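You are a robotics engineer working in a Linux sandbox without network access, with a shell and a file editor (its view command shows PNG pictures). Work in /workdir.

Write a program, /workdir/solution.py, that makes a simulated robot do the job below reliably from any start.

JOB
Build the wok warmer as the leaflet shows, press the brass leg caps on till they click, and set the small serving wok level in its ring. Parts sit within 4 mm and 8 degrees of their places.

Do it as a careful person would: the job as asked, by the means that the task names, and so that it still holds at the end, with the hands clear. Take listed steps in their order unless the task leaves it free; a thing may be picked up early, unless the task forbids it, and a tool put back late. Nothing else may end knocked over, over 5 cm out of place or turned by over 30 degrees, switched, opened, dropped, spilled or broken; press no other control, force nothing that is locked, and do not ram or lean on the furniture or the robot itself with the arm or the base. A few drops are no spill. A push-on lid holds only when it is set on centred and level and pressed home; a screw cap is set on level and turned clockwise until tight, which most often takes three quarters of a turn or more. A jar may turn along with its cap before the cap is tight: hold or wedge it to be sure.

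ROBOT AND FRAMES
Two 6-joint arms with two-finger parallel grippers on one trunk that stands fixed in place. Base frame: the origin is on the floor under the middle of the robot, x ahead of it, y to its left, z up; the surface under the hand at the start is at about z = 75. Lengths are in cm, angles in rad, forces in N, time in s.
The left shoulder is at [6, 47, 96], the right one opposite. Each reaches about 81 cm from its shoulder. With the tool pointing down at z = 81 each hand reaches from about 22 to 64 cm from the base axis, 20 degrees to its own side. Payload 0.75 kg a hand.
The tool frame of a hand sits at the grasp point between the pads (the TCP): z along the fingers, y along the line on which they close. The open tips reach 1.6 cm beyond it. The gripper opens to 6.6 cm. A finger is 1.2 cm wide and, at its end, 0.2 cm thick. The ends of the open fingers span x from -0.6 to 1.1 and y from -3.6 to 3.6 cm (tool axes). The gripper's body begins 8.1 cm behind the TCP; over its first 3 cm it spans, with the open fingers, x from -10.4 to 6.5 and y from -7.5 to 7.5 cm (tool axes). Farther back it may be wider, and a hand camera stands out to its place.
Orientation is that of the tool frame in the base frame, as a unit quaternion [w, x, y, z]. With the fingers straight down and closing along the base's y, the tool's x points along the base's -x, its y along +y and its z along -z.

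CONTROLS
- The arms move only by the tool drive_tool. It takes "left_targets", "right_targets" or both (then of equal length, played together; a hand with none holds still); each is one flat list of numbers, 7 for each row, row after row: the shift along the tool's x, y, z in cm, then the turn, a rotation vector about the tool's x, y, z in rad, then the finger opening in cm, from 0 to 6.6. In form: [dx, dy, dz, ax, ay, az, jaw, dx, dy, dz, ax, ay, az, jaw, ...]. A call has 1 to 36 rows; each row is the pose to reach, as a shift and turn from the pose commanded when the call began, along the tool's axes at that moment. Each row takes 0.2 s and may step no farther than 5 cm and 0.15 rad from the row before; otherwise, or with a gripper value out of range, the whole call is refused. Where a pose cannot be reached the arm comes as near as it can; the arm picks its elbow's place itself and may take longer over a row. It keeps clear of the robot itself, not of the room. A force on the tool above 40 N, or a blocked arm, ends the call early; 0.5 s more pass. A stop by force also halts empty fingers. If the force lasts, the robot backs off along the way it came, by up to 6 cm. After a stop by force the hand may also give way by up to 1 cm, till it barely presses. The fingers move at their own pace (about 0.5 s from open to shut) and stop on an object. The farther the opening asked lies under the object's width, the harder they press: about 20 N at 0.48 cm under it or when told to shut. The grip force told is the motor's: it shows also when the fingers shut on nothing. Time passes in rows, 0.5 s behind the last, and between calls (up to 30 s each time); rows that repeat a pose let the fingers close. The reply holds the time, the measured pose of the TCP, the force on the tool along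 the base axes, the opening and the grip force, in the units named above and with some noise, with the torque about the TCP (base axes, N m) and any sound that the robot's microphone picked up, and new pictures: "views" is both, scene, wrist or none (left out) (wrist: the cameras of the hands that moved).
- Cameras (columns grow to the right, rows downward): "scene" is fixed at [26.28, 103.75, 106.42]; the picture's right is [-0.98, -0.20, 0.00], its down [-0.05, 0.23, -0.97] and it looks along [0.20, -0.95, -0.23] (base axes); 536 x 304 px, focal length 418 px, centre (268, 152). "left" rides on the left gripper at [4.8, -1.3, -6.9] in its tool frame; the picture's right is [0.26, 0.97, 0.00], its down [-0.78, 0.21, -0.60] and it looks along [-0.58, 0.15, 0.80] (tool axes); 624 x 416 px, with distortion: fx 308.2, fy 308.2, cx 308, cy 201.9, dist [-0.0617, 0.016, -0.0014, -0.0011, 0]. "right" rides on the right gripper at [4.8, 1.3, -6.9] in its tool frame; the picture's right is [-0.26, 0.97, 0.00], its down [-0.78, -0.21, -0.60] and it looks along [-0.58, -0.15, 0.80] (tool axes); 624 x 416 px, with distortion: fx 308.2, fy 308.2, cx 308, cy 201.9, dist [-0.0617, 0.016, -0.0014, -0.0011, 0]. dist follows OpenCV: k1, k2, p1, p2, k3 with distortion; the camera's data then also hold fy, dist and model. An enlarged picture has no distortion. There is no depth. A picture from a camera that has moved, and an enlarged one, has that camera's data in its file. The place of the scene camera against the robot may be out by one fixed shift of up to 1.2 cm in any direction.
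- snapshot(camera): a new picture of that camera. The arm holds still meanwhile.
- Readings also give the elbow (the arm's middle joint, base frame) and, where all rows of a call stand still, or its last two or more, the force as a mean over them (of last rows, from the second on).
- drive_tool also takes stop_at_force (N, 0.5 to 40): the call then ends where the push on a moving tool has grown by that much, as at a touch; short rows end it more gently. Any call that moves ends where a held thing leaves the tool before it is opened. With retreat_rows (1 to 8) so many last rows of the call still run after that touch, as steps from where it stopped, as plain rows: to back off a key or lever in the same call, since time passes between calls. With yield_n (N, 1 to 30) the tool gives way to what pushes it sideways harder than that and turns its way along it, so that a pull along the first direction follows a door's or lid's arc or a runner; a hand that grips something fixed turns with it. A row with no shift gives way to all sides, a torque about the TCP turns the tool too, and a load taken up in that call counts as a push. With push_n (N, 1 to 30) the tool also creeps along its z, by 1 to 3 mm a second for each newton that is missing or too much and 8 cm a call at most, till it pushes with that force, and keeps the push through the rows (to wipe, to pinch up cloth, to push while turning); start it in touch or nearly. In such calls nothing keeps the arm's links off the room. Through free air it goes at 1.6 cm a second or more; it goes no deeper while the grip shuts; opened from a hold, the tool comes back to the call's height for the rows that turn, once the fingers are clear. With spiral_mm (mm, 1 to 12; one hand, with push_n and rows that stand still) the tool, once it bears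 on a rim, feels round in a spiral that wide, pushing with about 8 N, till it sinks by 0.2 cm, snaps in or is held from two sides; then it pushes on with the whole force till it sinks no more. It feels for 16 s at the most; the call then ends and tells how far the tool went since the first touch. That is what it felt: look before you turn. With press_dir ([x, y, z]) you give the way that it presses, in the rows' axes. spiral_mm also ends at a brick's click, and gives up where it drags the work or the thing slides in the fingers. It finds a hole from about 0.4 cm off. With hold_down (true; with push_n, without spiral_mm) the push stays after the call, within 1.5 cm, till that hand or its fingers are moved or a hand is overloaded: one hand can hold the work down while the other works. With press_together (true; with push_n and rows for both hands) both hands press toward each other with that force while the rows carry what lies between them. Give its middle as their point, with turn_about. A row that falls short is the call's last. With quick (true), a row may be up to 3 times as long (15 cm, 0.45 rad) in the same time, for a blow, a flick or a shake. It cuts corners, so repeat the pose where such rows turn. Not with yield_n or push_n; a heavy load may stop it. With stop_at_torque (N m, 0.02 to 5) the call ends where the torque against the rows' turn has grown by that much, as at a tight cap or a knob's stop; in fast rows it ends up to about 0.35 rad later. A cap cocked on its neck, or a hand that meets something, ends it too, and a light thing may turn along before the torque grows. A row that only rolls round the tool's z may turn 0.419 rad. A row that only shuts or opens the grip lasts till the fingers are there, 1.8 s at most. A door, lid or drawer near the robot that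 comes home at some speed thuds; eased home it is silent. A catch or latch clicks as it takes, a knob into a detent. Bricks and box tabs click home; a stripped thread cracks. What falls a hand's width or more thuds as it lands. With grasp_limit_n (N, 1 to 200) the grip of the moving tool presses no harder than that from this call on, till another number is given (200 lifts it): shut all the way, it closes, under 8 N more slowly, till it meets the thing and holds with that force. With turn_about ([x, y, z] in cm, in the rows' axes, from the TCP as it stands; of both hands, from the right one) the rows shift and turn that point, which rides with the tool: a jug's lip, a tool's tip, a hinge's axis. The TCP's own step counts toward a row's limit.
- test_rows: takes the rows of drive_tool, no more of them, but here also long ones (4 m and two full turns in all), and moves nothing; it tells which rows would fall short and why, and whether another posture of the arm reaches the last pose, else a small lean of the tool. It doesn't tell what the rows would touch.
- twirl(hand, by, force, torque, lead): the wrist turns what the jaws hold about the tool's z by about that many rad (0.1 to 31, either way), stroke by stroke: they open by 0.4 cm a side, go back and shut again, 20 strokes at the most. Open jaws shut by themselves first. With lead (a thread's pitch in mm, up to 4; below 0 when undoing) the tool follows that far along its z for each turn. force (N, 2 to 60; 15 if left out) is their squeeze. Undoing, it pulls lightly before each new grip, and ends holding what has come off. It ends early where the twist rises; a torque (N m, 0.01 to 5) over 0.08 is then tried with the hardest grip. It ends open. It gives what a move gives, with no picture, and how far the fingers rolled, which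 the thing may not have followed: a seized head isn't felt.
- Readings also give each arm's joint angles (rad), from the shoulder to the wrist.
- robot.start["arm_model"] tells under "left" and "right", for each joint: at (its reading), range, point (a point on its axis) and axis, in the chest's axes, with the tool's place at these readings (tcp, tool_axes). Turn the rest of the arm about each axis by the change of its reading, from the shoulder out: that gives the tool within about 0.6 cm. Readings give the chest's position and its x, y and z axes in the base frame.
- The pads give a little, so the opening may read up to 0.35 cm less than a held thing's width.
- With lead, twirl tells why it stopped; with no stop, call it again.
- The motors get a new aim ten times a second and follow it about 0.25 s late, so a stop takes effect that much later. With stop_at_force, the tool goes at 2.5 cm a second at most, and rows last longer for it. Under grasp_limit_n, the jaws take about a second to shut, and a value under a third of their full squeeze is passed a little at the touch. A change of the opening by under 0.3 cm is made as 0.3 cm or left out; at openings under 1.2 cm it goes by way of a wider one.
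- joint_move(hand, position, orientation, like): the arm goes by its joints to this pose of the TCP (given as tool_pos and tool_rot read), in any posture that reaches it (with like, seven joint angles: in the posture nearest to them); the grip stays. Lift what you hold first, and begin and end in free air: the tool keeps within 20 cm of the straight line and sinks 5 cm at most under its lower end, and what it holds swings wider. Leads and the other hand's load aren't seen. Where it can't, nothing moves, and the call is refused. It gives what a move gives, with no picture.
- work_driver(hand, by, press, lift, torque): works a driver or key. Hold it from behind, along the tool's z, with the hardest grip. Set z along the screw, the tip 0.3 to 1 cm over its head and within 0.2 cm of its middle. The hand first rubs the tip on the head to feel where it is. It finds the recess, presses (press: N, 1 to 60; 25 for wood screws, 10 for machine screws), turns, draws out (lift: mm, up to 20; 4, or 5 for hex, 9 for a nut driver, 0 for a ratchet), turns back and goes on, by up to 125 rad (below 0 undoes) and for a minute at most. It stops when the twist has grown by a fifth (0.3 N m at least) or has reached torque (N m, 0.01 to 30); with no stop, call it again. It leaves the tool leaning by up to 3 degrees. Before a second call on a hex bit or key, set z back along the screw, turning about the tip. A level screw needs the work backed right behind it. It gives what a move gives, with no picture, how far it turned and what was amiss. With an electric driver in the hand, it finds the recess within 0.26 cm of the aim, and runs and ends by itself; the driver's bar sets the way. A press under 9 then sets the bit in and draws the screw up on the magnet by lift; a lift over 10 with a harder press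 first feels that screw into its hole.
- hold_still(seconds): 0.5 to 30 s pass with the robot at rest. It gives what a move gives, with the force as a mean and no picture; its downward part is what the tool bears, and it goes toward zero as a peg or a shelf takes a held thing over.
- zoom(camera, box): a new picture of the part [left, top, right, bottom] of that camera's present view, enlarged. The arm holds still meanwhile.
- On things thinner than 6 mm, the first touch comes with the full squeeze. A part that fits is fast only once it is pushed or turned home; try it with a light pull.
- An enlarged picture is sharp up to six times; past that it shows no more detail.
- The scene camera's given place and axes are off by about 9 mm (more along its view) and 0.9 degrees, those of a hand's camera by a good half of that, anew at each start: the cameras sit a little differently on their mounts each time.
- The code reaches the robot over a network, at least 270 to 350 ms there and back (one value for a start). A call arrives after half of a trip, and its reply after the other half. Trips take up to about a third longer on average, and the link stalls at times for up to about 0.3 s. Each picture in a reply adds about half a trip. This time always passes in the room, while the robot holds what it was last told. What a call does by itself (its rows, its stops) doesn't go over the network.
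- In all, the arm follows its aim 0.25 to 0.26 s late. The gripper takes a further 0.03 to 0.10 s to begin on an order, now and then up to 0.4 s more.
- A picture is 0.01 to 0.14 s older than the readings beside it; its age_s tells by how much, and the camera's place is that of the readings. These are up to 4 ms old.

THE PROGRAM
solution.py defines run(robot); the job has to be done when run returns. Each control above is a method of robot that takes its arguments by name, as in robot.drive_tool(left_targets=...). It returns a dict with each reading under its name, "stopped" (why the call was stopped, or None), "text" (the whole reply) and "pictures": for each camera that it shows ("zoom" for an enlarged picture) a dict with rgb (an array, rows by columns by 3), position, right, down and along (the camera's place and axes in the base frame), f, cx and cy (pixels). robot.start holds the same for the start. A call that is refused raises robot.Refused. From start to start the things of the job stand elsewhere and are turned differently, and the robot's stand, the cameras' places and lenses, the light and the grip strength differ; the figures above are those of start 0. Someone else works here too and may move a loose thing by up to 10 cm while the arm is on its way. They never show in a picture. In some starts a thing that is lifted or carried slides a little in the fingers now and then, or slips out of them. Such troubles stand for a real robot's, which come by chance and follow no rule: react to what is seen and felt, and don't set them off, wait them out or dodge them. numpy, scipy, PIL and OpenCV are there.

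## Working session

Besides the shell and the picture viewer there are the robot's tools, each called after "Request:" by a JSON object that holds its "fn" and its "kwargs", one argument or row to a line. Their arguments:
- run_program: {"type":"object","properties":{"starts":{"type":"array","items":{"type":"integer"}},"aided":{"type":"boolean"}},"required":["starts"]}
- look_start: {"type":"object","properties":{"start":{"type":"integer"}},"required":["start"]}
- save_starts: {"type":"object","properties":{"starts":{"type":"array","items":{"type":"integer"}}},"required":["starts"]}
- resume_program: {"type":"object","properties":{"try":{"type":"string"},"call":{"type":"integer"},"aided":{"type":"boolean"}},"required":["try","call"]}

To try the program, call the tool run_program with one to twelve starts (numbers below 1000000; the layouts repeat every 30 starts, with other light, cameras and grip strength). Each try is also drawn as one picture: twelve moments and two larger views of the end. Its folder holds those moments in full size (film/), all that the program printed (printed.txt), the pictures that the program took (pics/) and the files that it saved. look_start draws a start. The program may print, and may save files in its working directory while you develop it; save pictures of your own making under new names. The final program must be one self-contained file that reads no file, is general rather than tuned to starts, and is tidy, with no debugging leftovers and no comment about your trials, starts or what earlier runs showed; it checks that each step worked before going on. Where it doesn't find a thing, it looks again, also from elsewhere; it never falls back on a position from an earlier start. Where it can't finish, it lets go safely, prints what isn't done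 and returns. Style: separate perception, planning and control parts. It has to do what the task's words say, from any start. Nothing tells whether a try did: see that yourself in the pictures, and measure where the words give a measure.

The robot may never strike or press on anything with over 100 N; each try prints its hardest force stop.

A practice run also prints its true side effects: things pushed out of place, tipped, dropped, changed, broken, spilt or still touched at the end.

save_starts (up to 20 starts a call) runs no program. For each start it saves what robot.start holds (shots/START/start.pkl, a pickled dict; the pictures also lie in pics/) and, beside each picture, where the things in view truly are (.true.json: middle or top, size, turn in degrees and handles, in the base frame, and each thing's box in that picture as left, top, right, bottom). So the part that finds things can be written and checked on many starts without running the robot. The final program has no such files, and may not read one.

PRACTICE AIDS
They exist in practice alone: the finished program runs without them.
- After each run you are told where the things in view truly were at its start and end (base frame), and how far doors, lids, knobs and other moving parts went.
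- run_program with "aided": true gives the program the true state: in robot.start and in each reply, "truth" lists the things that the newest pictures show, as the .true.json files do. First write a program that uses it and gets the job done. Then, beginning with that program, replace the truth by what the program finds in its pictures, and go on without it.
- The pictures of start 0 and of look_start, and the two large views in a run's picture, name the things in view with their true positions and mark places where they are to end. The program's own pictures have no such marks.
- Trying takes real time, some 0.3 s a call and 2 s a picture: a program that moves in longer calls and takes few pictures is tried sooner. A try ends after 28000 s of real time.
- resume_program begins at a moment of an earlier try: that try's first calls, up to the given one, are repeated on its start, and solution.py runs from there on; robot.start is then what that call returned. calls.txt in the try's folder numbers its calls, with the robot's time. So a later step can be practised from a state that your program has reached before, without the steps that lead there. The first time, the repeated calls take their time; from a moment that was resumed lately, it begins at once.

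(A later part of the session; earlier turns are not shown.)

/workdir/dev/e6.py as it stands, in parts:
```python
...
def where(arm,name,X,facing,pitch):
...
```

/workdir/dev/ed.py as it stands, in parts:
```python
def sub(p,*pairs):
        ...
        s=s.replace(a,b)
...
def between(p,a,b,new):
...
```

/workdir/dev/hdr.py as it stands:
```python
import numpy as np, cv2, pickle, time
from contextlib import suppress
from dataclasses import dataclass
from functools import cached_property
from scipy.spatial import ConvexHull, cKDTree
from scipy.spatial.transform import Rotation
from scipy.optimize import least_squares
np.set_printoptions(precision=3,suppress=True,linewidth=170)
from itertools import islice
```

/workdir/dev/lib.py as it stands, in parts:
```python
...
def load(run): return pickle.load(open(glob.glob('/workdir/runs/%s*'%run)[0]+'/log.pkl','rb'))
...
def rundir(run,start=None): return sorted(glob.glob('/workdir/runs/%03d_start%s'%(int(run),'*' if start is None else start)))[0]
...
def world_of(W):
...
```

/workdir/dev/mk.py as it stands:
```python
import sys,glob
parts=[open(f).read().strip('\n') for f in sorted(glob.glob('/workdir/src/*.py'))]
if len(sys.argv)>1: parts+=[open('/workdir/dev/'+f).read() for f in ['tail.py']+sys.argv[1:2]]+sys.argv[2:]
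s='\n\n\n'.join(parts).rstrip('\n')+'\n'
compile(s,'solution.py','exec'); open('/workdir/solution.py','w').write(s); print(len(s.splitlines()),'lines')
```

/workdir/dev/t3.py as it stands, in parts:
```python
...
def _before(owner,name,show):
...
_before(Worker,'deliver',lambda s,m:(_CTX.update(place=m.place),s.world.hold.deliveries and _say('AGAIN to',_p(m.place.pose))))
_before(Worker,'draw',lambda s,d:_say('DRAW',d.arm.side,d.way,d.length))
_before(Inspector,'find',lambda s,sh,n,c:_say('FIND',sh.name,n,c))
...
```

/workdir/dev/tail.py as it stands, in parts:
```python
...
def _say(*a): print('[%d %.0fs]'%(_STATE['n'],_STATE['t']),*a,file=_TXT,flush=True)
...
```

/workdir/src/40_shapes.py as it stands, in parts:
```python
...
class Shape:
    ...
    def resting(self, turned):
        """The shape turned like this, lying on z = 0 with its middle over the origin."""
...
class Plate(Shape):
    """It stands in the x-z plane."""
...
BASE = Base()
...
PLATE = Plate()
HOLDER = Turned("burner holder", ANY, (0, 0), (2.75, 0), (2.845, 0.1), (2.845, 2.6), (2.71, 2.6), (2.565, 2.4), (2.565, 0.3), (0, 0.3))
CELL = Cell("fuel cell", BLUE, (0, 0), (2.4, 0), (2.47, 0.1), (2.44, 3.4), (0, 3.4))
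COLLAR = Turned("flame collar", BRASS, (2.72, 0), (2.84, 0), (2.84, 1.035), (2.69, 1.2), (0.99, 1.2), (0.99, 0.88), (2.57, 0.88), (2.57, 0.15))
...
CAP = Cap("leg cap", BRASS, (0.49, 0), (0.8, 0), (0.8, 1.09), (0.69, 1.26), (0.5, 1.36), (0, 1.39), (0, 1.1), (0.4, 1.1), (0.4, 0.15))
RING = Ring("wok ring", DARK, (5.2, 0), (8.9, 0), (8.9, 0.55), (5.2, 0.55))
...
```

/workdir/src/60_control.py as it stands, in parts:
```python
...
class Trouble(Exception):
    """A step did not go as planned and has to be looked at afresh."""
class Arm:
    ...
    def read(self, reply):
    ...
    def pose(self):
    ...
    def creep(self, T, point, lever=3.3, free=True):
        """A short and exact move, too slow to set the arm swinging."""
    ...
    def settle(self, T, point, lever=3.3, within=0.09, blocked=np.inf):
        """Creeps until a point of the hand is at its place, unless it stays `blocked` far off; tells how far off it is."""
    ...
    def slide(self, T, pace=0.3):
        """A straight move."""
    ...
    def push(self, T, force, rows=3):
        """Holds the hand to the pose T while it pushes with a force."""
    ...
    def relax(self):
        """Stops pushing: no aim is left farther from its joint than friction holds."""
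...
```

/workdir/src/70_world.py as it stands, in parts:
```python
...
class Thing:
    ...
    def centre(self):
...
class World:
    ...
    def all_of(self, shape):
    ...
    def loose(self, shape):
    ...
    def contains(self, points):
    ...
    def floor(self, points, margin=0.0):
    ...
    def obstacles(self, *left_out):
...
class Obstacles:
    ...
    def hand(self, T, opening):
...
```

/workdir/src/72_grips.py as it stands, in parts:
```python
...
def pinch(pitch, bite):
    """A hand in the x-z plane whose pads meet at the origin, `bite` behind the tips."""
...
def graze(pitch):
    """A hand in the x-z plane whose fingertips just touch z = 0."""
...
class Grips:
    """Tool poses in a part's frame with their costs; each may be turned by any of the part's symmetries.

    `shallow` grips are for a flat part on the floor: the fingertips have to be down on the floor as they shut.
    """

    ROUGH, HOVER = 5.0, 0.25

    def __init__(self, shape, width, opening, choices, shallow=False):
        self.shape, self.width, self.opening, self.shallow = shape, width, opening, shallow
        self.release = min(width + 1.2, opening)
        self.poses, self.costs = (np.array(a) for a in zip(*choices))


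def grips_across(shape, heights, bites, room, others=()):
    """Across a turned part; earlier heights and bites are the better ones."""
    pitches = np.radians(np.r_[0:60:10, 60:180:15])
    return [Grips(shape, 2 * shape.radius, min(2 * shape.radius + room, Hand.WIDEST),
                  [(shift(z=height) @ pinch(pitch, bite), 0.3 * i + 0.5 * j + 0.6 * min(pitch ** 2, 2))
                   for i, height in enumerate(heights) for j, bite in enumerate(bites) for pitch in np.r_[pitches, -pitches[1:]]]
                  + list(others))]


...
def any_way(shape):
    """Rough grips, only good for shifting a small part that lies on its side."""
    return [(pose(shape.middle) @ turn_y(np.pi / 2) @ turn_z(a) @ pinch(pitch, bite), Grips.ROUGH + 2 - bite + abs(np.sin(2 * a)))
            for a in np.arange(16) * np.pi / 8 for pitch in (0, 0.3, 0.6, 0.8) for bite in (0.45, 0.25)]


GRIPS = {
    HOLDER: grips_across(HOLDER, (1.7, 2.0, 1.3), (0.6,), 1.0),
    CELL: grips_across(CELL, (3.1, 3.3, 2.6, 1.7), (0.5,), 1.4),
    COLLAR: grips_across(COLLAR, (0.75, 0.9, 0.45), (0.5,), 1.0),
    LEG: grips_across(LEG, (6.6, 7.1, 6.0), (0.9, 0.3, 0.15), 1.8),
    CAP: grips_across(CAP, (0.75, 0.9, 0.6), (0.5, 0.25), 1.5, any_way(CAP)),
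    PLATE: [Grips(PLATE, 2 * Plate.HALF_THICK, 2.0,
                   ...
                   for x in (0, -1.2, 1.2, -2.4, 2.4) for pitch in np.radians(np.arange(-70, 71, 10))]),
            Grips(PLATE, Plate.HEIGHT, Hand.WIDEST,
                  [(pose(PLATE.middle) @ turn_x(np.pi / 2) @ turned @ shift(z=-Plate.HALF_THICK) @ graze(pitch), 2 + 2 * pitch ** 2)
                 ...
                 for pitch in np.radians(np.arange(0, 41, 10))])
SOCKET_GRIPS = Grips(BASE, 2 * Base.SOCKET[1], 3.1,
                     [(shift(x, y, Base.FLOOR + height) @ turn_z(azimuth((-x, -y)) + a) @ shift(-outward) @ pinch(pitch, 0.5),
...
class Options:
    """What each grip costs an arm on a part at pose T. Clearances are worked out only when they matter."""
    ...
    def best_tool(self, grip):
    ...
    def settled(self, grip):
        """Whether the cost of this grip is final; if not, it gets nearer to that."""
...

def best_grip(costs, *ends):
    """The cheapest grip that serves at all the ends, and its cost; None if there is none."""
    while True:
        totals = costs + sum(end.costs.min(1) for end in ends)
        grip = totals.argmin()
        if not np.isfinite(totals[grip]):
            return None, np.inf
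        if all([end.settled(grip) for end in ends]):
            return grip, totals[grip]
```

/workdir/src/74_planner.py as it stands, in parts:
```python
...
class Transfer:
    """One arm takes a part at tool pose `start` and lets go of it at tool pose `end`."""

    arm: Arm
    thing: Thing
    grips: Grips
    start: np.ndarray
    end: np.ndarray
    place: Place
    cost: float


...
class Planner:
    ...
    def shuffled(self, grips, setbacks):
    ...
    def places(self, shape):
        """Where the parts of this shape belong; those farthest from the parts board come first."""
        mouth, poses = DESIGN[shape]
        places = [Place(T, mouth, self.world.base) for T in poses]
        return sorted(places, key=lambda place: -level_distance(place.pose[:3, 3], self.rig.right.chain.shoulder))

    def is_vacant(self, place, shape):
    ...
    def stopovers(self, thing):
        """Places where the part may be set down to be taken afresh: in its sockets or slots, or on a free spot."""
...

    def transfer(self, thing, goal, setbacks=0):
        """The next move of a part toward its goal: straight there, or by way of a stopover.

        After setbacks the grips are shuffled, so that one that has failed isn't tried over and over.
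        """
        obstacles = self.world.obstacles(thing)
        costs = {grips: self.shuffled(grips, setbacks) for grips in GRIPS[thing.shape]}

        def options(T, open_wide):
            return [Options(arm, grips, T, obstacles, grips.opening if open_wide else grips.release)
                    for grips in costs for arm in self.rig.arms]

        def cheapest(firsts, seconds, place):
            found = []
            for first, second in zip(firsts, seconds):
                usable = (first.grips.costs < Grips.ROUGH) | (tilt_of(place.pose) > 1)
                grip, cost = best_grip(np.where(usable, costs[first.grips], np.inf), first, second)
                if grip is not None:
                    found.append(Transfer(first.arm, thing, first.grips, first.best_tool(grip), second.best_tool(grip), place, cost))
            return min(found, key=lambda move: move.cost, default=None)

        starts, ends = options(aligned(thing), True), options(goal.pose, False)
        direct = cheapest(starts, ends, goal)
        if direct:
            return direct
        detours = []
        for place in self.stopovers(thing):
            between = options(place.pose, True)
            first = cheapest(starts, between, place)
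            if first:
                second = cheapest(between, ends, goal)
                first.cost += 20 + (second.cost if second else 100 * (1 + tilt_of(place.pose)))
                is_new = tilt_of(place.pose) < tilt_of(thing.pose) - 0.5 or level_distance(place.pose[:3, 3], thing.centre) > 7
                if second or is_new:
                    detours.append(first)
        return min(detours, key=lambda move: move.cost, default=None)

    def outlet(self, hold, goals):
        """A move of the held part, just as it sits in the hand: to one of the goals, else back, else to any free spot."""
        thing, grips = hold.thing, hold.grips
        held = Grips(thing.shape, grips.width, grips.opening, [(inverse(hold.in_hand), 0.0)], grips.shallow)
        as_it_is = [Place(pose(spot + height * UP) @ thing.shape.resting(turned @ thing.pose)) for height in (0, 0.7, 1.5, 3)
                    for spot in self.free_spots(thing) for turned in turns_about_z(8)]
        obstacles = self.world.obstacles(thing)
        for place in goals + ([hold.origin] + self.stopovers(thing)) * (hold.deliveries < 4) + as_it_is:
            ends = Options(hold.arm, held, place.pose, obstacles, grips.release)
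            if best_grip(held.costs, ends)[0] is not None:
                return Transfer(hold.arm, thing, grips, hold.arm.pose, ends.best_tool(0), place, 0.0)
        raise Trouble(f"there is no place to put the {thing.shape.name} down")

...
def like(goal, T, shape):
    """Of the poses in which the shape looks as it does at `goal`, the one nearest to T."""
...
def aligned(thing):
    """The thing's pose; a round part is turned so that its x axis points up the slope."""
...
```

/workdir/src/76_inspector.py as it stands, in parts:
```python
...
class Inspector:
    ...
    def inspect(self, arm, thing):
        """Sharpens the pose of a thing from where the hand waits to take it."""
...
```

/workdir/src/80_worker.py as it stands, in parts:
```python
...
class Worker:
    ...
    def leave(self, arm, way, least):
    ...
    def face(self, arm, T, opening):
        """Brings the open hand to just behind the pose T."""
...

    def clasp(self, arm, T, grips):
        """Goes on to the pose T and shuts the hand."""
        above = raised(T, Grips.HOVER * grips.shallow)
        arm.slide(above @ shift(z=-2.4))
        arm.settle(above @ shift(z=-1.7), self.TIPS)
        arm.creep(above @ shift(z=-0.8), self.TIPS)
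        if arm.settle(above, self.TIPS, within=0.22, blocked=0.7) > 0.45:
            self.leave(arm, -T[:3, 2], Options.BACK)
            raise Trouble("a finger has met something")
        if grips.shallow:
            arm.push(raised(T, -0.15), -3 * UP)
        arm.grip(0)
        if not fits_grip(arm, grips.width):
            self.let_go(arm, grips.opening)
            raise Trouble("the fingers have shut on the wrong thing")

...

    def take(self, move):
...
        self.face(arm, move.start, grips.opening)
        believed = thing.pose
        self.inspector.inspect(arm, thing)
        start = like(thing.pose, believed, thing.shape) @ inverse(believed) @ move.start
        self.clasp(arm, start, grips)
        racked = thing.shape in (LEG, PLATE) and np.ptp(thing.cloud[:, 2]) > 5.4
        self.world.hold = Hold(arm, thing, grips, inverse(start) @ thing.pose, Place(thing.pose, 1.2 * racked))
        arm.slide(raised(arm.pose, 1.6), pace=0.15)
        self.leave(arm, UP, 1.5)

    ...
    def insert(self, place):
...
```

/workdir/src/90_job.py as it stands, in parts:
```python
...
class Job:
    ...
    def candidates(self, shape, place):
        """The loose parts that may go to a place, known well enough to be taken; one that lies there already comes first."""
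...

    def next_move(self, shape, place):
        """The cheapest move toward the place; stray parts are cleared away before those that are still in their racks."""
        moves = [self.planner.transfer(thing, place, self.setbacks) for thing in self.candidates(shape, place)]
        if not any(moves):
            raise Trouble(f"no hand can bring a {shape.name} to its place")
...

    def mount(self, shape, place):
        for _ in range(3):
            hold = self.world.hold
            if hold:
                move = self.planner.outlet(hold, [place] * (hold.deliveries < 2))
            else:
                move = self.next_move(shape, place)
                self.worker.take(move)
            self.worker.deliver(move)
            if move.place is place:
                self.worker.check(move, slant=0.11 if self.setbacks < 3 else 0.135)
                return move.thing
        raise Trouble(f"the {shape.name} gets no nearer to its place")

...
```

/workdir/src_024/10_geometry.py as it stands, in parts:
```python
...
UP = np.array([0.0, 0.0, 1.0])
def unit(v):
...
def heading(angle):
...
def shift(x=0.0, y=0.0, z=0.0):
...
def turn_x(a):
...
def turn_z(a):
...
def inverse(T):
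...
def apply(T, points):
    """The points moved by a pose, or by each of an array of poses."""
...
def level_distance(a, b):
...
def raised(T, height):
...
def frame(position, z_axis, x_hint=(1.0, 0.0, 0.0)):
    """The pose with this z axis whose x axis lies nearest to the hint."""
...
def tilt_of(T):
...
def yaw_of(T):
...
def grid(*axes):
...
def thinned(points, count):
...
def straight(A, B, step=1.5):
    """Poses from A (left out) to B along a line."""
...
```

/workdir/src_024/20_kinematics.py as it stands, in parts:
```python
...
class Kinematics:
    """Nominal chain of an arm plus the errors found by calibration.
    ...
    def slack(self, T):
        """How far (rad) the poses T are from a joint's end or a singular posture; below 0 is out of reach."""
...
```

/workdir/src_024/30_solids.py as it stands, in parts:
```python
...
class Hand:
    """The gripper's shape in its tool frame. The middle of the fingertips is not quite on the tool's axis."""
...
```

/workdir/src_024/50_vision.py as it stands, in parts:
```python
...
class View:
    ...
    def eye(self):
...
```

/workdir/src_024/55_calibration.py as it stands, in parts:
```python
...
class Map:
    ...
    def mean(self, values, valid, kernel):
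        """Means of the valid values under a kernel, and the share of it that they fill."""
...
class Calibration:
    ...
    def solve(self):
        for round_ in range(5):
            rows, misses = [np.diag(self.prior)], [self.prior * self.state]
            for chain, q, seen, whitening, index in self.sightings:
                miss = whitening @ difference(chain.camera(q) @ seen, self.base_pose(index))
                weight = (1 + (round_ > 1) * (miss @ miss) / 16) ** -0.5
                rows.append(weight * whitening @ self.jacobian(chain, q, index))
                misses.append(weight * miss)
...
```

```bash
cd /workdir/dev; cat > pl3.py <<'E'
exec(open('/workdir/dev/lib.py').read())
import pickle,time
class FakeArm:
    def __init__(s,side,st): s.side=side;s.chain=Kinematics(side,st)
class FakeRig:
    def __init__(s,st): s.left,s.right=s.arms=(FakeArm('left',st),FakeArm('right',st))
def states(run,s,name):
    d=rundir(run,s);L=[l for l in open(d+'/log.txt') if 'STATE '+name in l]
    return [pickle.load(open(d+'/state_%s.pkl'%l[1:].split()[0],'rb')) for l in L]
def solve(pl,t,shape,place):
    out=''
    for k in range(4):
        m=pl.transfer(t,place)
        if not m: return out+'FAIL'
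        t.pose=m.place.pose
        out+='%s%s%.0f/%.0f(%.0f)t%.0f>'%(m.arm.side[0].upper(),'s'*m.grips.shallow,180-np.degrees(tilt_of(m.start)),180-np.degrees(tilt_of(m.end)),m.cost,np.degrees(tilt_of(t.pose)))
        if m.place is place: return out
    return out+'LOOP'
if __name__=='__main__':
  shape=globals()[sys.argv[1]];rng=np.random.default_rng(1)
  for s in map(int,sys.argv[2].split(',')):
    SS=states(24,s,shape.name+'\n')
    for rep in range(int(sys.argv[3])):
        S=SS[rng.integers(len(SS))];w=world_of(S['world']);st=pickle.load(open('/workdir/shots/%d/start.pkl'%(s%30),'rb'));pl=Planner(FakeRig(st),w)
        place=[p for p in pl.places(shape) if pl.is_vacant(p,shape)][0];t=w.loose(shape)[0];c0=t.centre
        for _ in range(200):
            c=c0+(place.pose[:3,3]-c0)*rng.random()*.6+rng.normal(size=3)*3.5;c[2]=w.floor(c[None])[0]
            R={RING:np.eye(4),CAP:turn_x(rng.choice([np.pi/2,np.pi])),COLLAR:turn_x(np.pi),HOLDER:turn_x(np.pi),CELL:turn_x(np.pi)}.get(shape,turn_x(np.pi/2))
            t.pose=pose(c)@shape.resting(turn_z(rng.random()*6.3)@R)
            if w.obstacles(t).tree.query(t.cloud)[0].min()>.3 and np.ptp(w.floor(t.cloud))==0: break
        else: print(s,'no room');continue
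        t0=time.time();print(s,t.centre.round(0),'yaw %.0f'%np.degrees(yaw_of(t.pose)),'gap %.1f'%w.obstacles(t).tree.query(t.cloud)[0].min(),solve(pl,t,shape,place),'%.0fs'%(time.time()-t0),flush=True)
E
(python pl3.py PLATE 30,31,32,33,36,37 3 > /tmp/a.txt 2>&1 &); python pl3.py LEG 30,31,32,33,36,37 3; sleep 5; cat /tmp/a.txt
```

```text
30 [35. -4. 77.] yaw 100 gap 0.7 R15/75(28)t0>L0/0(1)t0> 21s
30 [52.  4. 76.] yaw -80 gap 0.8 FAIL 1s
30 [46. -8. 77.] yaw -176 gap 1.3 R0/0(29)t90>L40/50(5)t0> 16s
31 [ 45. -15.  77.] yaw -127 gap 0.4 R30/60(6)t0> 1s
31 [ 54. -19.  77.] yaw 93 gap 0.6 FAIL 2s
31 [ 58. -20.  77.] yaw -3 gap 0.5 FAIL 2s
32 [ 52. -15.  77.] yaw 78 gap 1.1 FAIL 1s
32 [49.  2. 76.] yaw -19 gap 1.2 R40/50(6)t0> 1s
32 [53. -6. 77.] yaw 76 gap 0.4 R45/45(286)t90>FAIL 3s
33 [ 56. -16.  77.] yaw 94 gap 0.9 FAIL 2s
33 [ 60. -15.  77.] yaw 171 gap 0.5 FAIL 2s
33 [ 51. -19.  77.] yaw 80 gap 0.4 FAIL 2s
36 [ 56. -25.  77.] yaw 112 gap 0.5 R15/15(30)t90>R40/50(5)t0> 8s
36 [53. -2. 76.] yaw 118 gap 2.9 R30/30(32)t90>R40/50(5)t0> 9s
36 [ 44. -13.  77.] yaw -22 gap 1.0 R30/60(8)t0> 1s
37 [67. -4. 76.] yaw -74 gap 1.8 FAIL 1s
37 [ 55. -17.  77.] yaw 91 gap 0.5 R0/90(30)t0>L10/10(1)t0> 4s
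37 [ 57. -33.  77.] yaw -103 gap 0.6 R30/60(7)t0> 1s
30 [38. -5. 76.] yaw 100 gap 2.4 Rs0/0(282)t90>Rs5/5(282)t90>Rs5/5(282)t90>Rs5/5(282)t90>LOOP 20s
30 [41. -9. 76.] yaw -57 gap 3.3 Rs0/0(282)t90>Rs5/5(282)t90>Rs5/5(282)t90>Rs5/5(282)t90>LOOP 20s
30 [ 43. -10.  76.] yaw -124 gap 2.0 Rs10/10(282)t90>Rs5/5(282)t90>Rs5/5(282)t90>Rs5/5(282)t90>LOOP 14s
31 [ 44. -14.  76.] yaw -98 gap 0.3 FAIL 1s
31 [ 42. -13.  76.] yaw -179 gap 1.6 Rs0/0(282)t90>Rs30/30(284)t90>Rs25/25(284)t90>Rs25/25(284)t90>LOOP 16s
```

```bash
cd /workdir/dev; pkill -f pl3.py; cat > /tmp/a.py <<'E'
import sys;sys.path.insert(0,'/workdir/dev')
from pl3 import *
for s in (30,31,33):
  for S in states(24,s,'wind plate\n')[:3:2]:
    w=world_of(S['world']);st=pickle.load(open('/workdir/shots/%d/start.pkl'%(s%30),'rb'));pl=Planner(FakeRig(st),w)
    goal=[p for p in pl.places(PLATE) if pl.is_vacant(p,PLATE)][0];t=w.loose(PLATE)[0];ob=w.obstacles(t)
    F,E=GRIPS[PLATE]
    for p in pl.stopovers(t):
        if p.base and tilt_of(p.pose)>1:
            o=[]
            for arm in pl.rig.arms:
                a=Options(arm,E,p.pose,ob,E.opening);ok=[]
                for g in range(len(E.costs)):
                    while np.isfinite(a.costs[g].min()) and not a.settled(g): pass
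                    if np.isfinite(a.costs[g].min()): ok.append((g%23)*5-55)
                b=Options(arm,F,p.pose,ob,F.opening);e=Options(arm,F,goal.pose,ob,F.release)
                o.append((arm.side[0],ok,round(best_grip(F.costs,b,e)[1],1)))
            print(s,p.pose[:3,3].round(0),o)
E
python /tmp/a.py
```

```text
30 [35. 18. 80.] [('l', [-55, -50, -45, -40, -35, -30, -25, -20, 45, 50, 55, -55, -50, -45, -40, 40, 45, 50, 55], np.float64(3.3)), ('r', [], inf)]
30 [40. 19. 80.] [('l', [-55, -50, -45, -40, 40, 45, 50, 55, -55, -50, -45, -40, -35, -30, -25, -20, 45, 50, 55], np.float64(4.4)), ('r', [], inf)]
30 [44. 17. 80.] [('l', [35, 40, 45, 50, 55, -55, -50, -45, -40, -35, -30, -25], inf), ('r', [], inf)]
30 [45. 12. 80.] [('l', [-55, -50, -45, -40, -35, -30, -25, 35, 40, 45, 50, 55], np.float64(4.2)), ('r', [], inf)]
30 [34.  9. 80.] [('l', [35, 40, 45, 50, 55, -55, -50, -45, -40, -35, -30], np.float64(6.2)), ('r', [], inf)]
30 [32. 15. 80.] [('l', [-55, -50, -45, -40, -35, -30, 35, 40, 45, 50, 55], np.float64(4.4)), ('r', [], inf)]
30 [34.  9. 80.] [('l', [55, -55, -50, -45], inf), ('r', [], inf)]
30 [32. 15. 80.] [('l', [-55, -50, -45, 55], inf), ('r', [], np.float64(4.1))]
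31 [33.  8. 80.] [('l', [-55, -50, -45, -40, -35, -30, -25, -20, 40, 45, 50, 55], inf), ('r', [35, 40, 45, 50, 55, -55, -50, -45, -40, -35, -30, -25], inf)]
31 [39.  9. 80.] [('l', [40, 45, 50, 55, -55, -50, -45, -40, -35, -30, -25, -20], inf), ('r', [-55, -50, -45, -40, -35, -30, -25, 35, 40, 45, 50, 55], inf)]
31 [42.  6. 80.] [('l', [35, 40, 45, 50, 55, -55, -50, -45, -40, -35], inf), ('r', [35, 40, 45, 50, 55, -55, -50, -45, -40, -35], np.float64(5.1))]
31 [42.  0. 80.] [('l', [-55, -50, -45, -40, -35, 35, 40, 45, 50, 55], np.float64(5.5)), ('r', [-55, -50, -45, -40, -35, 35, 40, 45, 50, 55], inf)]
31 [39. -3. 80.] [('l', [35, 40, 45, 50, 55, -55, -50, -45, -40, -35, -30, -25], inf), ('r', [-55, -50, -45, -40, -35, -30, -25, -20, 35, 40, 45, 50, 55], inf)]
31 [34. -3. 80.] [('l', [-55, -50, -45, -40, -35, -30, -25, 35, 40, 45, 50, 55], inf), ('r', [35, 40, 45, 50, 55, -55, -50, -45, -40, -35, -30, -25, -20], inf)]
31 [42.  6. 80.] [('l', [-55], inf), ('r', [-55], inf)]
31 [42.  0. 80.] [('l', [-55], inf), ('r', [-55], inf)]
31 [39. -3. 80.] [('l', [35, 40, 45, 50, 55, -55, -50], inf), ('r', [-55, -50, -45, -40, -35, -30, -25, -20, 35, 40, 45, 50, 55], inf)]
31 [34. -3. 80.] [('l', [-55, -50, 35, 40, 45, 50, 55], inf), ('r', [35, 40, 45, 50, 55, -55, -50, -45, -40, -35, -30, -25, -20], inf)]
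33 [35. 11. 80.] [('l', [-55, -50, -45, -40, -35, -30, -25, 40, 45, 50, 55], np.float64(7.6)), ('r', [35, 40, 45, 50, 55, -55, -50, -45, -40, -35, -30, -25], inf)]
33 [40. 12. 80.] [('l', [40, 45, 50, 55, -55, -50, -45, -40, -35, -30, -25], np.float64(7.5)), ('r', [-55, -50, -45, -40, -35, -30, -25, 35, 40, 45, 50, 55], inf)]
33 [44.  9. 80.] [('l', [35, 40, 45, 50, 55, -55, -50, -45, -40, -35, -30, -25, -20], inf), ('r', [35, 40, 45, 50, 55, -55, -50, -45, -40, -35, -30, -25, -20], np.float64(6.6))]
33 [44.  4. 80.] [('l', [-55, -50, -45, -40, -35, -30, -25, -20, 35, 40, 45, 50, 55], np.float64(5.1)), ('r', [-55, -50, -45, -40, -35, -30, -25, -20, 35, 40, 45, 50, 55], inf)]
33 [42.  0. 80.] [('l', [35, 40, 45, 50, 55, -55, -50, -45, -40, -35, -30, -25], np.float64(6.7)), ('r', [-55, -50, -45, -40, -35, -30, -25, -20, 35, 40, 45, 50, 55], inf)]
33 [36. -0. 80.] [('l', [-55, -50, -45, -40, -35, -30, -25, 35, 40, 45, 50, 55], inf), ('r', [35, 40, 45, 50, 55, -55, -50, -45, -40, -35, -30, -25, -20], inf)]
33 [42.  0. 80.] [('l', [55, -55, -50, -45], np.float64(5.4)), ('r', [-55, -50, -45, -40, -35, -30, -25, -20, 35, 40, 45, 50, 55], np.float64(5.8))]
33 [36. -0. 80.] [('l', [-55, -50, -45, 55], inf), ('r', [35, 40, 45, 50, 55, -55, -50, -45, -40, -35, -30, -25, -20], inf)]
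```

```bash
cd /workdir/dev; cat > _e.py <<'E'
from ed import *
between('src/74_planner.py','    def transfer(self','    def outlet(self','''    def transfer(self, thing, goal, setbacks=0):
        """The next move of a part toward its goal, by way of as few stopovers as will do; None if there is no way.

        After setbacks the grips are shuffled, so that one that has failed isn't tried over and over.
        """
        obstacles = self.world.obstacles(thing)
        costs = {grips: self.shuffled(grips, setbacks) for grips in GRIPS[thing.shape]}

        def options(T, open_wide=True):
            return [Options(arm, grips, T, obstacles, grips.opening if open_wide else grips.release)
                    for grips in costs for arm in self.rig.arms]

        def cheapest(firsts, stations):
            best = None
            for place, seconds, onward in stations:
                for first, second in zip(firsts, seconds):
                    usable = (first.grips.costs < Grips.ROUGH) | (tilt_of(place.pose) > 1)
                    grip, cost = best_grip(np.where(usable, costs[first.grips] + onward, np.inf), first, second,
                                           below=best.cost if best else np.inf)
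                    if grip is not None:
                        best = Transfer(first.arm, thing, first.grips, first.best_tool(grip), second.best_tool(grip), place, cost)
            return best

        starts, stations = options(aligned(thing)), [(goal, options(goal.pose, open_wide=False), 0.0)]
        move = cheapest(starts, stations)
        if move or all(best_grip(start.grips.costs, start)[0] is None for start in starts):
            return move
        spare = [(place, options(place.pose)) for place in self.stopovers(thing)]
        while stations and not move:
            onward = [cheapest(there, stations) for _, there in spare]
            stations = [(*stopover, 20 + step.cost) for stopover, step in zip(spare, onward) if step]
            spare = [stopover for stopover, step in zip(spare, onward) if not step]
            move = cheapest(starts, stations)
        return move

    def ways_out(self, thing, obstacles):
        """Level shifts that would take a part into the open, the best first."""
        cloud, found = thinned(thing.cloud, 150), []
        lengths = np.arange(0.5, 6.1, 0.5)
        for angle in np.arange(20) * np.pi / 10 + self.random.random():
            shifts = lengths[:, None] * heading(angle)
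            crowding = np.exp(-obstacles.tree.query(cloud + shifts[:, None])[0] / 0.8).mean(1)
            scores = crowding + 0.7 * np.maximum.accumulate(crowding) + 0.004 * lengths + (lengths < 2)
            best = (scores + ~self.world.contains(thing.centre + 1.5 * shifts)).argmin()
            found.append((scores[best], shifts[best]))
        return [way for _, way in sorted(found, key=lambda pair: pair[0])[:12]]

    def nudge(self, thing):
        """A push with the shut fingertips that gets a part out of a corner; None if there is none."""
        others, everything = self.world.obstacles(thing), self.world.obstacles()
        cloud = thing.cloud
        low, high = cloud[:, 2].min(), cloud[:, 2].max()
        for way in self.ways_out(thing, others):
            axes = frame(thing.centre * (1, 1, 0), UP, way)
            local = apply(inverse(axes), cloud)
            for side, level in grid(np.array([0, -0.45, 0.45, -0.85, 0.85]) * local[:, 1].max(), (low, max(high - 0.45, low))):
                met = local[(np.abs(local[:, 1] - side) < 0.6) & (local[:, 2] > level)]
                for arm in self.rig.arms if len(met) else ():
                    options = Options(arm, NUDGES, axes @ shift(met[:, 0].min() - 0.9, side, level), everything, 0.0)
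                    grip, _ = best_grip(NUDGES.costs, options)
                    if grip is not None:
                        start = options.best_tool(grip)
                        path = straight(start, pose(way + 0.9 * unit(way)) @ start, 0.5)
                        clear = [arm.chain.slack(T) > 0.02 and others.hand(raised(T, Grips.HOVER), 0.0) > 0.05 for T in path]
                        count = np.logical_and.accumulate(clear).sum()
                        if count > 4:
                            return Transfer(arm, thing, NUDGES, start, path[count - 1], None, 0.0)
        return None

''')
sub('src/72_grips.py',
'''def best_grip(costs, *ends):
    """The cheapest grip that serves at all the ends, and its cost; None if there is none."""''','''def best_grip(costs, *ends, below=np.inf):
    """The cheapest grip that serves at all the ends, and its cost; None if there is none `below` that cost."""''',
'if not np.isfinite(totals[grip]):','if totals[grip] >= below:',
'''def grips_across(shape, heights, bites, room, others=()):
    """Across a turned part; earlier heights and bites are the better ones."""
    pitches = np.radians(np.r_[0:60:10, 60:180:15])
    return [Grips(shape, 2 * shape.radius, min(2 * shape.radius + room, Hand.WIDEST),
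                  [(shift(z=height) @ pinch(pitch, bite), 0.3 * i + 0.5 * j + 0.6 * min(pitch ** 2, 2))
                   for i, height in enumerate(heights) for j, bite in enumerate(bites) for pitch in np.r_[pitches, -pitches[1:]]]
                  + list(others))]
''','''def grips_across(shape, heights, bites, rooms, others=()):
    """Across a turned part; earlier heights, bites and amounts of room between the fingers are the better ones."""
    pitches = np.radians(np.r_[0:60:10, 60:180:15])
    choices = [(shift(z=height) @ pinch(pitch, bite), 0.3 * i + 0.5 * j + 0.6 * min(pitch ** 2, 2), False)
               for i, height in enumerate(heights) for j, bite in enumerate(bites) for pitch in np.r_[pitches, -pitches[1:]]]
    return [Grips(shape, 2 * shape.radius, min(2 * shape.radius + room, Hand.WIDEST),
                  [(T, cost + 2.5 * k, rough) for T, cost, rough in choices + list(others)]) for k, room in enumerate(rooms)]
''',
'''    `shallow` grips are''','''    Rough ones are only good for shifting a part that lies on its side. `shallow` grips are''',
'''    ROUGH, HOVER = 5.0, 0.25
''','''    HOVER = 0.25
''',
'''        self.poses, self.costs = (np.array(a) for a in zip(*choices))
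''','''        self.poses, self.costs = (np.array([choice[k] for choice in choices]) for k in (0, 1))
        self.rough = np.array([any(choice[2:]) for choice in choices])
''',
'''    """Rough grips, only good for shifting a small part that lies on its side."""
''','''    """Rough grips on a small part that lies on its side."""
''','Grips.ROUGH + 2 - bite + abs(np.sin(2 * a)))','7 - bite + abs(np.sin(2 * a)), True)',
'(0.6,), 1.0),\n    CELL','(0.6,), (1.0,)),\n    CELL','(0.5,), 1.4)','(0.5,), (1.4,))','(0.5,), 1.0)','(0.5,), (1.0,))',
'(6.6, 7.1, 6.0), (0.9, 0.3, 0.15), 1.8)','(6.6, 7.1, 6.0, 4.8, 3.4, 2.0), (0.9, 0.3, 0.15), (1.8, 0.8))',
'(0.5, 0.25), 1.5,','(0.5, 0.25), (1.5, 0.8),',
'SOCKET_GRIPS = ','''NUDGES = Grips(BASE, 0.0, 0.0, [(turned @ graze(pitch), abs(pitch) + abs(turned[0, 0]))
                                for turned in turns_about_z(8) for pitch in (0, 0.3, 0.6, -0.3)], shallow=True)
SOCKET_GRIPS = ''')
sub('src/74_planner.py','usable = (first.grips.costs < Grips.ROUGH) | (','usable = ~first.grips.rough | (',
'"""One arm takes a part at tool pose `start` and lets go of it at tool pose `end`."""','"""One arm meets a part at tool pose `start` and leaves it at tool pose `end`; it carries it to a place, or else pushes it."""')
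between('src/80_worker.py','    def clasp(self','        if grips.shallow:','''    def approach(self, arm, T):
        """Goes on to the pose T, carefully enough to tell if the fingers are held up."""
        arm.slide(T @ shift(z=-2.4))
        arm.settle(T @ shift(z=-1.7), self.TIPS)
        arm.creep(T @ shift(z=-0.8), self.TIPS)
        if arm.settle(T, self.TIPS, within=0.22, blocked=0.7) > 0.45:
            self.leave(arm, -T[:3, 2], Options.BACK)
            raise Trouble("a finger has met something")

    def clasp(self, arm, T, grips):
        """Goes on to the pose T and shuts the hand."""
        self.approach(arm, raised(T, Grips.HOVER * grips.shallow))
''')
between('src/80_worker.py','    def take(self','        racked =','''    def meet(self, move):
        """Brings the hand before a part; gives the move's first tool pose as a look from there corrects it."""
        thing, believed = move.thing, move.thing.pose
        self.face(move.arm, move.start, move.grips.opening)
        self.inspector.inspect(move.arm, thing)
        return like(thing.pose, believed, thing.shape) @ inverse(believed) @ move.start

    def nudge(self, move):
        arm, thing = move.arm, move.thing
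        start = pose(self.meet(move)[:3, 3], move.start[:3, :3])
        self.approach(arm, raised(start, Grips.HOVER))
        for T in straight(start, start @ inverse(move.start) @ move.end, 0.9):
            if arm.push(T, -2 * UP) or level_distance(arm.pose[:3, 3], T[:3, 3]) > 1.0:
                break
        thing.pose, thing.lost = pose((arm.pose - start)[:3, 3]) @ thing.pose, True
        arm.relax()
        self.leave(arm, UP, 3.0)

    def take(self, move):
        arm, thing, grips = move.arm, move.thing, move.grips
        start = self.meet(move)
        self.clasp(arm, start, grips)
''')
between('src/90_job.py','    def next_move(self','    def mount(self','''    def next_move(self, shape, place):
        """The cheapest move toward the place; stray parts are cleared away before those that are still in their racks."""
        things = self.candidates(shape, place)
        moves = [self.planner.transfer(thing, place, self.setbacks) for thing in things]
        if any(moves):
            return min(filter(None, moves), key=lambda move: (not move.thing.studied, move.cost))
        nudge = next(filter(None, map(self.planner.nudge, things)), None)
        if nudge:
            self.worker.nudge(nudge)
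        for thing in things:
            thing.lost = True
        raise Trouble(f"no hand can bring a {shape.name} to its place")

''')
sub('dev/pl3.py',"        if not m: return out+'FAIL'\n","""        if not m:
            n=pl.nudge(t)
            if not n: return out+'FAIL'
            d=(n.end-n.start)[:3,3];t.pose=pose(d-.9*unit(d))@t.pose;t.pose=raised(t.pose,(pl.world.floor(t.cloud)-t.cloud[:,2]).max());out+='N%.1f>'%np.linalg.norm(d);continue
""","range(4):\n        m=","range(5):\n        m=","t=w.loose(shape)[0];c0=t.centre","""t=w.loose(shape)[0];c0=t.centre
        if len(sys.argv)>4:
            for o,p in zip(w.loose(shape)[1:],[p for p in pl.places(shape) if pl.is_vacant(p,shape)]): o.pose,o.mounted=p.pose,True
            place=[p for p in pl.places(shape) if pl.is_vacant(p,shape)][0]""")
sub('dev/t3.py',"_before(Worker,'draw'","_before(Worker,'nudge',lambda s,m:_say('NUDGE',m.arm.side,m.start[:3,3],m.end[:3,3]))\n_before(Worker,'draw'")
E
python _e.py; (python pl3.py PLATE 30,31,32,33,36,37 3 last > /tmp/a.txt 2>&1 &); python pl3.py LEG 30,31,32,33,36,37 3 last; sleep 45; cat /tmp/a.txt
```

```text
30 [ 47. -12.  77.] yaw -176 gap 0.7 L40/50(8)t0> 1s
30 [43. -3. 77.] yaw 153 gap 0.7 R0/90(11)t0> 2s
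30 [46. -5. 77.] yaw -179 gap 0.7 R15/90(12)t0> 2s
31 [ 46. -21.  77.] yaw -172 gap 0.7 R30/60(6)t0> 1s
31 [ 52. -17.  77.] yaw -77 gap 0.6 R30/60(6)t0> 1s
31 [ 66. -21.  76.] yaw -169 gap 0.5 N2.9>N2.4>N2.9>N2.9>N2.4>LOOP 12s
32 [43. -7. 77.] yaw 100 gap 2.0 R0/90(9)t0> 1s
32 [46. -8. 77.] yaw -55 gap 1.3 R15/75(9)t0> 1s
32 [ 44. -15.  77.] yaw 17 gap 2.3 R40/50(6)t0> 2s
33 [ 62. -16.  77.] yaw -69 gap 0.7 R30/60(6)t0> 1s
33 [ 60. -25.  77.] yaw 178 gap 0.9 R15/90(12)t0> 0s
33 [ 45. -13.  77.] yaw 160 gap 1.4 R15/75(8)t0> 1s
36 [ 40. -19.  77.] yaw 71 gap 3.0 R40/50(6)t0> 1s
36 [53. -2. 76.] yaw 118 gap 2.9 R30/30(32)t90>R40/50(5)t0> 23s
36 [ 36. -17.  77.] yaw -22 gap 3.2 R15/75(9)t0> 1s
37 [67. -4. 76.] yaw -74 gap 1.8 N2.9>R50/40(9)t0> 1s
37 [ 49. -17.  77.] yaw 101 gap 1.2 R15/75(9)t0> 1s
37 [43. -9. 77.] yaw -103 gap 0.5 R42/50(5)t0> 3s
30 [43. -5. 76.] yaw 153 gap 1.0 Ls45/45(57)t90>N6.4>L40/50(17)t0> 2s
30 [41. -9. 76.] yaw -57 gap 3.3 Rs0/0(59)t90>Ls45/45(33)t90>R50/40(4)t0> 3s
30 [42. -7. 76.] yaw 3 gap 2.2 Rs5/5(58)t90>Ls45/45(33)t90>R50/40(4)t0> 3s
31 [ 41. -17.  76.] yaw -129 gap 1.9 N2.9>N2.9>N2.9>N2.9>N2.9>LOOP 8s
31 [ 42. -16.  76.] yaw 132 gap 1.8 N2.9>N2.9>N2.4>N2.9>N2.4>LOOP 8s
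31 [ 42. -18.  76.] yaw 28 gap 2.5 N2.9>N2.9>N2.9>N2.9>N2.9>LOOP 8s
32 [44. -8. 76.] yaw 172 gap 0.7 N3.9>N2.9>N2.9>N2.9>N2.9>LOOP 8s
32 [ 44. -14.  76.] yaw -113 gap 0.8 N3.4>N2.9>N2.9>N2.9>N2.9>LOOP 7s
32 [ 43. -12.  76.] yaw -12 gap 1.0 N2.9>N2.9>N2.9>N2.9>N2.9>LOOP 8s
33 [ 46. -14.  76.] yaw 60 gap 1.4 Rs25/65(35)t90>L40/50(5)t0> 1s
33 [ 45. -17.  76.] yaw 17 gap 1.9 Rs20/70(35)t90>L40/50(5)t0> 1s
33 [ 46. -17.  76.] yaw -79 gap 1.3 Rs30/60(34)t90>L40/50(5)t0> 2s
36 [ 41. -12.  76.] yaw 19 gap 0.5 N3.4>N2.9>N2.9>N2.9>N2.9>LOOP 6s
36 [ 43. -14.  76.] yaw 80 gap 1.9 N2.9>N2.9>N2.9>N2.9>N2.9>LOOP 7s
36 [ 44. -17.  76.] yaw 142 gap 0.9 N2.9>N2.9>N2.9>N2.9>N2.9>LOOP 7s
37 [ 44. -15.  76.] yaw 79 gap 0.6 N2.9>N2.9>N2.9>N2.9>N2.9>LOOP 8s
37 [ 42. -16.  76.] yaw -103 gap 1.6 N2.9>N2.9>N2.4>N2.9>N2.9>LOOP 8s
```

```bash
cd /workdir/dev; cat > /tmp/a.py <<'E'
import sys;sys.path.insert(0,'/workdir/dev')
from pl3 import *
F,E=GRIPS[PLATE]
F2=Grips(PLATE,.3,1.2,[(shift(x,0,z)@pinch(p,.7),.6*abs(x)+.6*p**2) for x,z in ((-2.4,4.7),(2.4,4.7),(-2.9,5.0),(2.9,5.0),(0,4.9),(-1.5,4.9),(1.5,4.9),(-2.9,3.5),(2.9,3.5)) for p in np.radians(np.arange(-90,91,7.5))])
for s in range(30,42):
    S=states(24,s,'wind plate\n')[0]
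    w=world_of(S['world']);st=pickle.load(open('/workdir/shots/%d/start.pkl'%(s%30),'rb'));pl=Planner(FakeRig(st),w)
    PL=pl.places(PLATE);out=[]
    for last in range(3):
        ts=w.all_of(PLATE)
        for t,p in zip(ts,PL): t.pose,t.mounted=p.pose,True
        t=ts[last];goal=PL[last];t.mounted=False;t.pose=shift(0,0,0);ob=w.obstacles(t);o=''
        for p in pl.stopovers(t):
            if p.base and tilt_of(p.pose)>1:
                for nm,G in (('e',E),('f',F),('g',F2)):
                    o+=nm
                    for arm in pl.rig.arms:
                        a=Options(arm,G,p.pose,ob,G.opening)
                        ok=best_grip(G.costs,a,*([Options(arm,G,goal.pose,ob,G.release)] if G is not E else []))[0] is not None
                        o+=arm.side[0].upper() if ok else '-'
                o+=' '
        out.append(o)
    print(s,' | '.join(out),flush=True)
E
python /tmp/a.py
```

```text
30 eL-f--gL- eL-f--g--  | eL-f--g-- eL-f--gL-  | eL-f--gL- eL-f-Rg-R 
31 eLRf--g-- eLRf--g--  | eLRf--g-R eLRf--gL-  | eLRf--g-- eLRf--g-- 
32 eL-f--gLR eL-fL-gL-  | eL-fL-gL- eL-fL-gLR  | eLRf--g-- eLRf--g-- 
33 eLRf--g-- eLRfL-g--  | eLRf--g-R eLRf--gL-  | eLRfLRg-- eLRf--g-- 
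34 eLRf--g-- eLRfLRg--  | eLRf--g-R eLRf--gL-  | eLRfLRgLR eLRf--g-- 
35 eLRf--g-R eLRf--gL-  | eLRf--g-- eLRfLRgLR  | eLRf-Rg-R eLRf--g-- 
36 eLRf--g-- eLRf--g--  | eLRf-Rg-R eLRf--gL-  | eL-fL-gL- eL-fL-gL- 
37 eLRf--g-- eLRf--g--  | eLRf-Rg-R eLRf--gL-  | e--f--gL- e--f-Rg-R 
38 eLRf--g-- eLRf--g--  | eLRf--g-R eLRf--gL-  | eLRf--g-- eLRf--g-- 
39 eLRf--g-- eLRf--g--  | eLRf--g-R eLRf--gL-  | eLRf--g-- eLRf--g-- 
40 eLRf--g-- eLRf--g--  | eLRf-Rg-R eLRf--gL-  | eLRf--gLR eLRf-Rg-R 
41 eLRf--g-R eLRfL-gL-  | e--fL-gL- e--f--gLR  | eLRf--g-- eLRf--g-- 
```

```bash
cd /workdir/dev; cat > _e.py <<'E'
from ed import *
sub('src/72_grips.py','''            Grips(PLATE, Plate.HEIGHT,''','''            Grips(PLATE, 2 * Plate.HALF_THICK, 1.3,
                  [(shift(x, 0, z) @ pinch(pitch, 0.7), 4 + 0.6 * pitch ** 2) for pitch in np.radians(np.arange(-120, 121, 5))
                   for x, z in ((0, 4.9), (-2.4, 4.7), (2.4, 4.7), (-2.9, 5.0), (2.9, 5.0), (-2.9, 3.5), (2.9, 3.5))]),
            Grips(PLATE, Plate.HEIGHT,''')
sub('src/74_planner.py','''        """Where the parts of this shape belong; those farthest from the parts board come first."""
''','''        """Where the parts of this shape belong; those farthest from the parts board come first.

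        The last slot is one that runs toward that side, because in such a one a fallen plate can be set right.
        """
''','''        return sorted(places, key=lambda place: -level_distance(place.pose[:3, 3], self.rig.right.chain.shoulder))
''','''        places.sort(key=lambda place: -level_distance(place.pose[:3, 3], self.rig.right.chain.shoulder))
        return places[::2] + places[1:2] if shape is PLATE else places
''')
sub('dev/pl3.py',"S=SS[rng.integers(len(SS))];","S=SS[0 if len(sys.argv)>4 else rng.integers(len(SS))];")
E
python _e.py; (python pl3.py PLATE 30,31,32,33,34,35 2 last > /tmp/a.txt 2>&1 &); python pl3.py PLATE 36,37,38,39,40,41 2 last; sleep 15; cat /tmp/a.txt
```

```text
36 [ 44. -19.  76.] yaw -57 gap 0.3 Rs45/45(39)t90>L50/40(9)t0> 5s
36 [ 45. -20.  76.] yaw 78 gap 0.5 N2.9>Rs45/45(41)t90>L50/40(9)t0> 5s
37 [ 45. -13.  76.] yaw -105 gap 0.4 N3.4>Rs45/45(35)t90>R50/40(4)t0> 3s
37 [ 44. -19.  76.] yaw -145 gap 0.9 N2.9>N2.9>N2.9>N2.9>N2.9>LOOP 26s
38 [ 44. -23.  76.] yaw 110 gap 0.8 Rs5/5(62)t90>Rs50/40(37)t90>L50/40(9)t0> 12s
38 [ 42. -19.  76.] yaw -106 gap 2.1 Rs45/45(40)t90>R50/40(10)t0> 6s
39 [ 43. -29.  76.] yaw -39 gap 1.5 Rs45/45(39)t90>L55/35(10)t0> 6s
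39 [ 44. -18.  76.] yaw 115 gap 0.8 Rs5/5(62)t90>Rs45/45(37)t90>R50/40(9)t0> 12s
40 [ 40. -21.  76.] yaw -140 gap 1.2 Rs5/5(58)t90>Rs50/40(33)t90>R50/40(5)t0> 6s
40 [ 38. -27.  76.] yaw 84 gap 4.8 Rs45/45(33)t90>R50/40(5)t0> 3s
41 [ 43. -21.  76.] yaw 101 gap 2.5 N2.9>N2.9>N2.9>N2.9>N2.9>LOOP 11s
41 [ 40. -19.  76.] yaw 109 gap 1.3 N2.9>N2.9>N2.9>N2.9>N2.9>LOOP 11s
30 [45. -8. 76.] yaw -57 gap 0.4 Rs0/0(66)t90>Ls45/45(40)t90>L55/35(10)t0> 9s
30 [ 43. -10.  76.] yaw -98 gap 2.8 Ls45/45(41)t90>L55/35(10)t0> 4s
31 [ 45. -18.  76.] yaw 131 gap 0.5 Rs30/30(64)t90>Rs50/40(37)t90>R50/40(9)t0> 11s
31 [ 43. -22.  76.] yaw 129 gap 1.1 Rs45/45(37)t90>R50/40(9)t0> 6s
32 [ 39. -11.  76.] yaw 101 gap 3.5 Rs5/5(62)t90>Ls50/40(37)t90>L60/30(8)t0> 5s
32 [39. -9. 76.] yaw -105 gap 0.9 Rs0/0(62)t90>Ls50/40(37)t90>L60/30(8)t0> 4s
33 [ 47. -16.  76.] yaw -82 gap 0.7 Rs45/45(37)t90>R50/40(9)t0> 5s
33 [ 46. -18.  76.] yaw -145 gap 2.1 Rs0/0(62)t90>Rs45/45(37)t90>R50/40(9)t0> 11s
34 [ 46. -13.  76.] yaw -106 gap 0.8 N3.4>Rs45/45(39)t90>R50/40(9)t0> 5s
34 [ 46. -29.  76.] yaw -39 gap 1.4 Rs55/35(40)t90>L50/40(9)t0> 6s
35 [ 45. -26.  76.] yaw 115 gap 3.4 Rs55/35(35)t90>L40/50(5)t0> 2s
35 [ 44. -22.  76.] yaw -140 gap 0.8 Rs0/0(59)t90>Rs50/40(34)t90>L40/50(5)t0> 4s
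```

```bash
cd /workdir; python dev/mk.py t4.py "Job.TRIES=6"; python -m pyflakes solution.py 2>&1 | head; python -c "
import runpy;g=runpy.run_path('solution.py');print('ok')"; rm -f log.pkl log.txt
```

```text
2827 lines
python3.13: No module named pyflakes
ok
```

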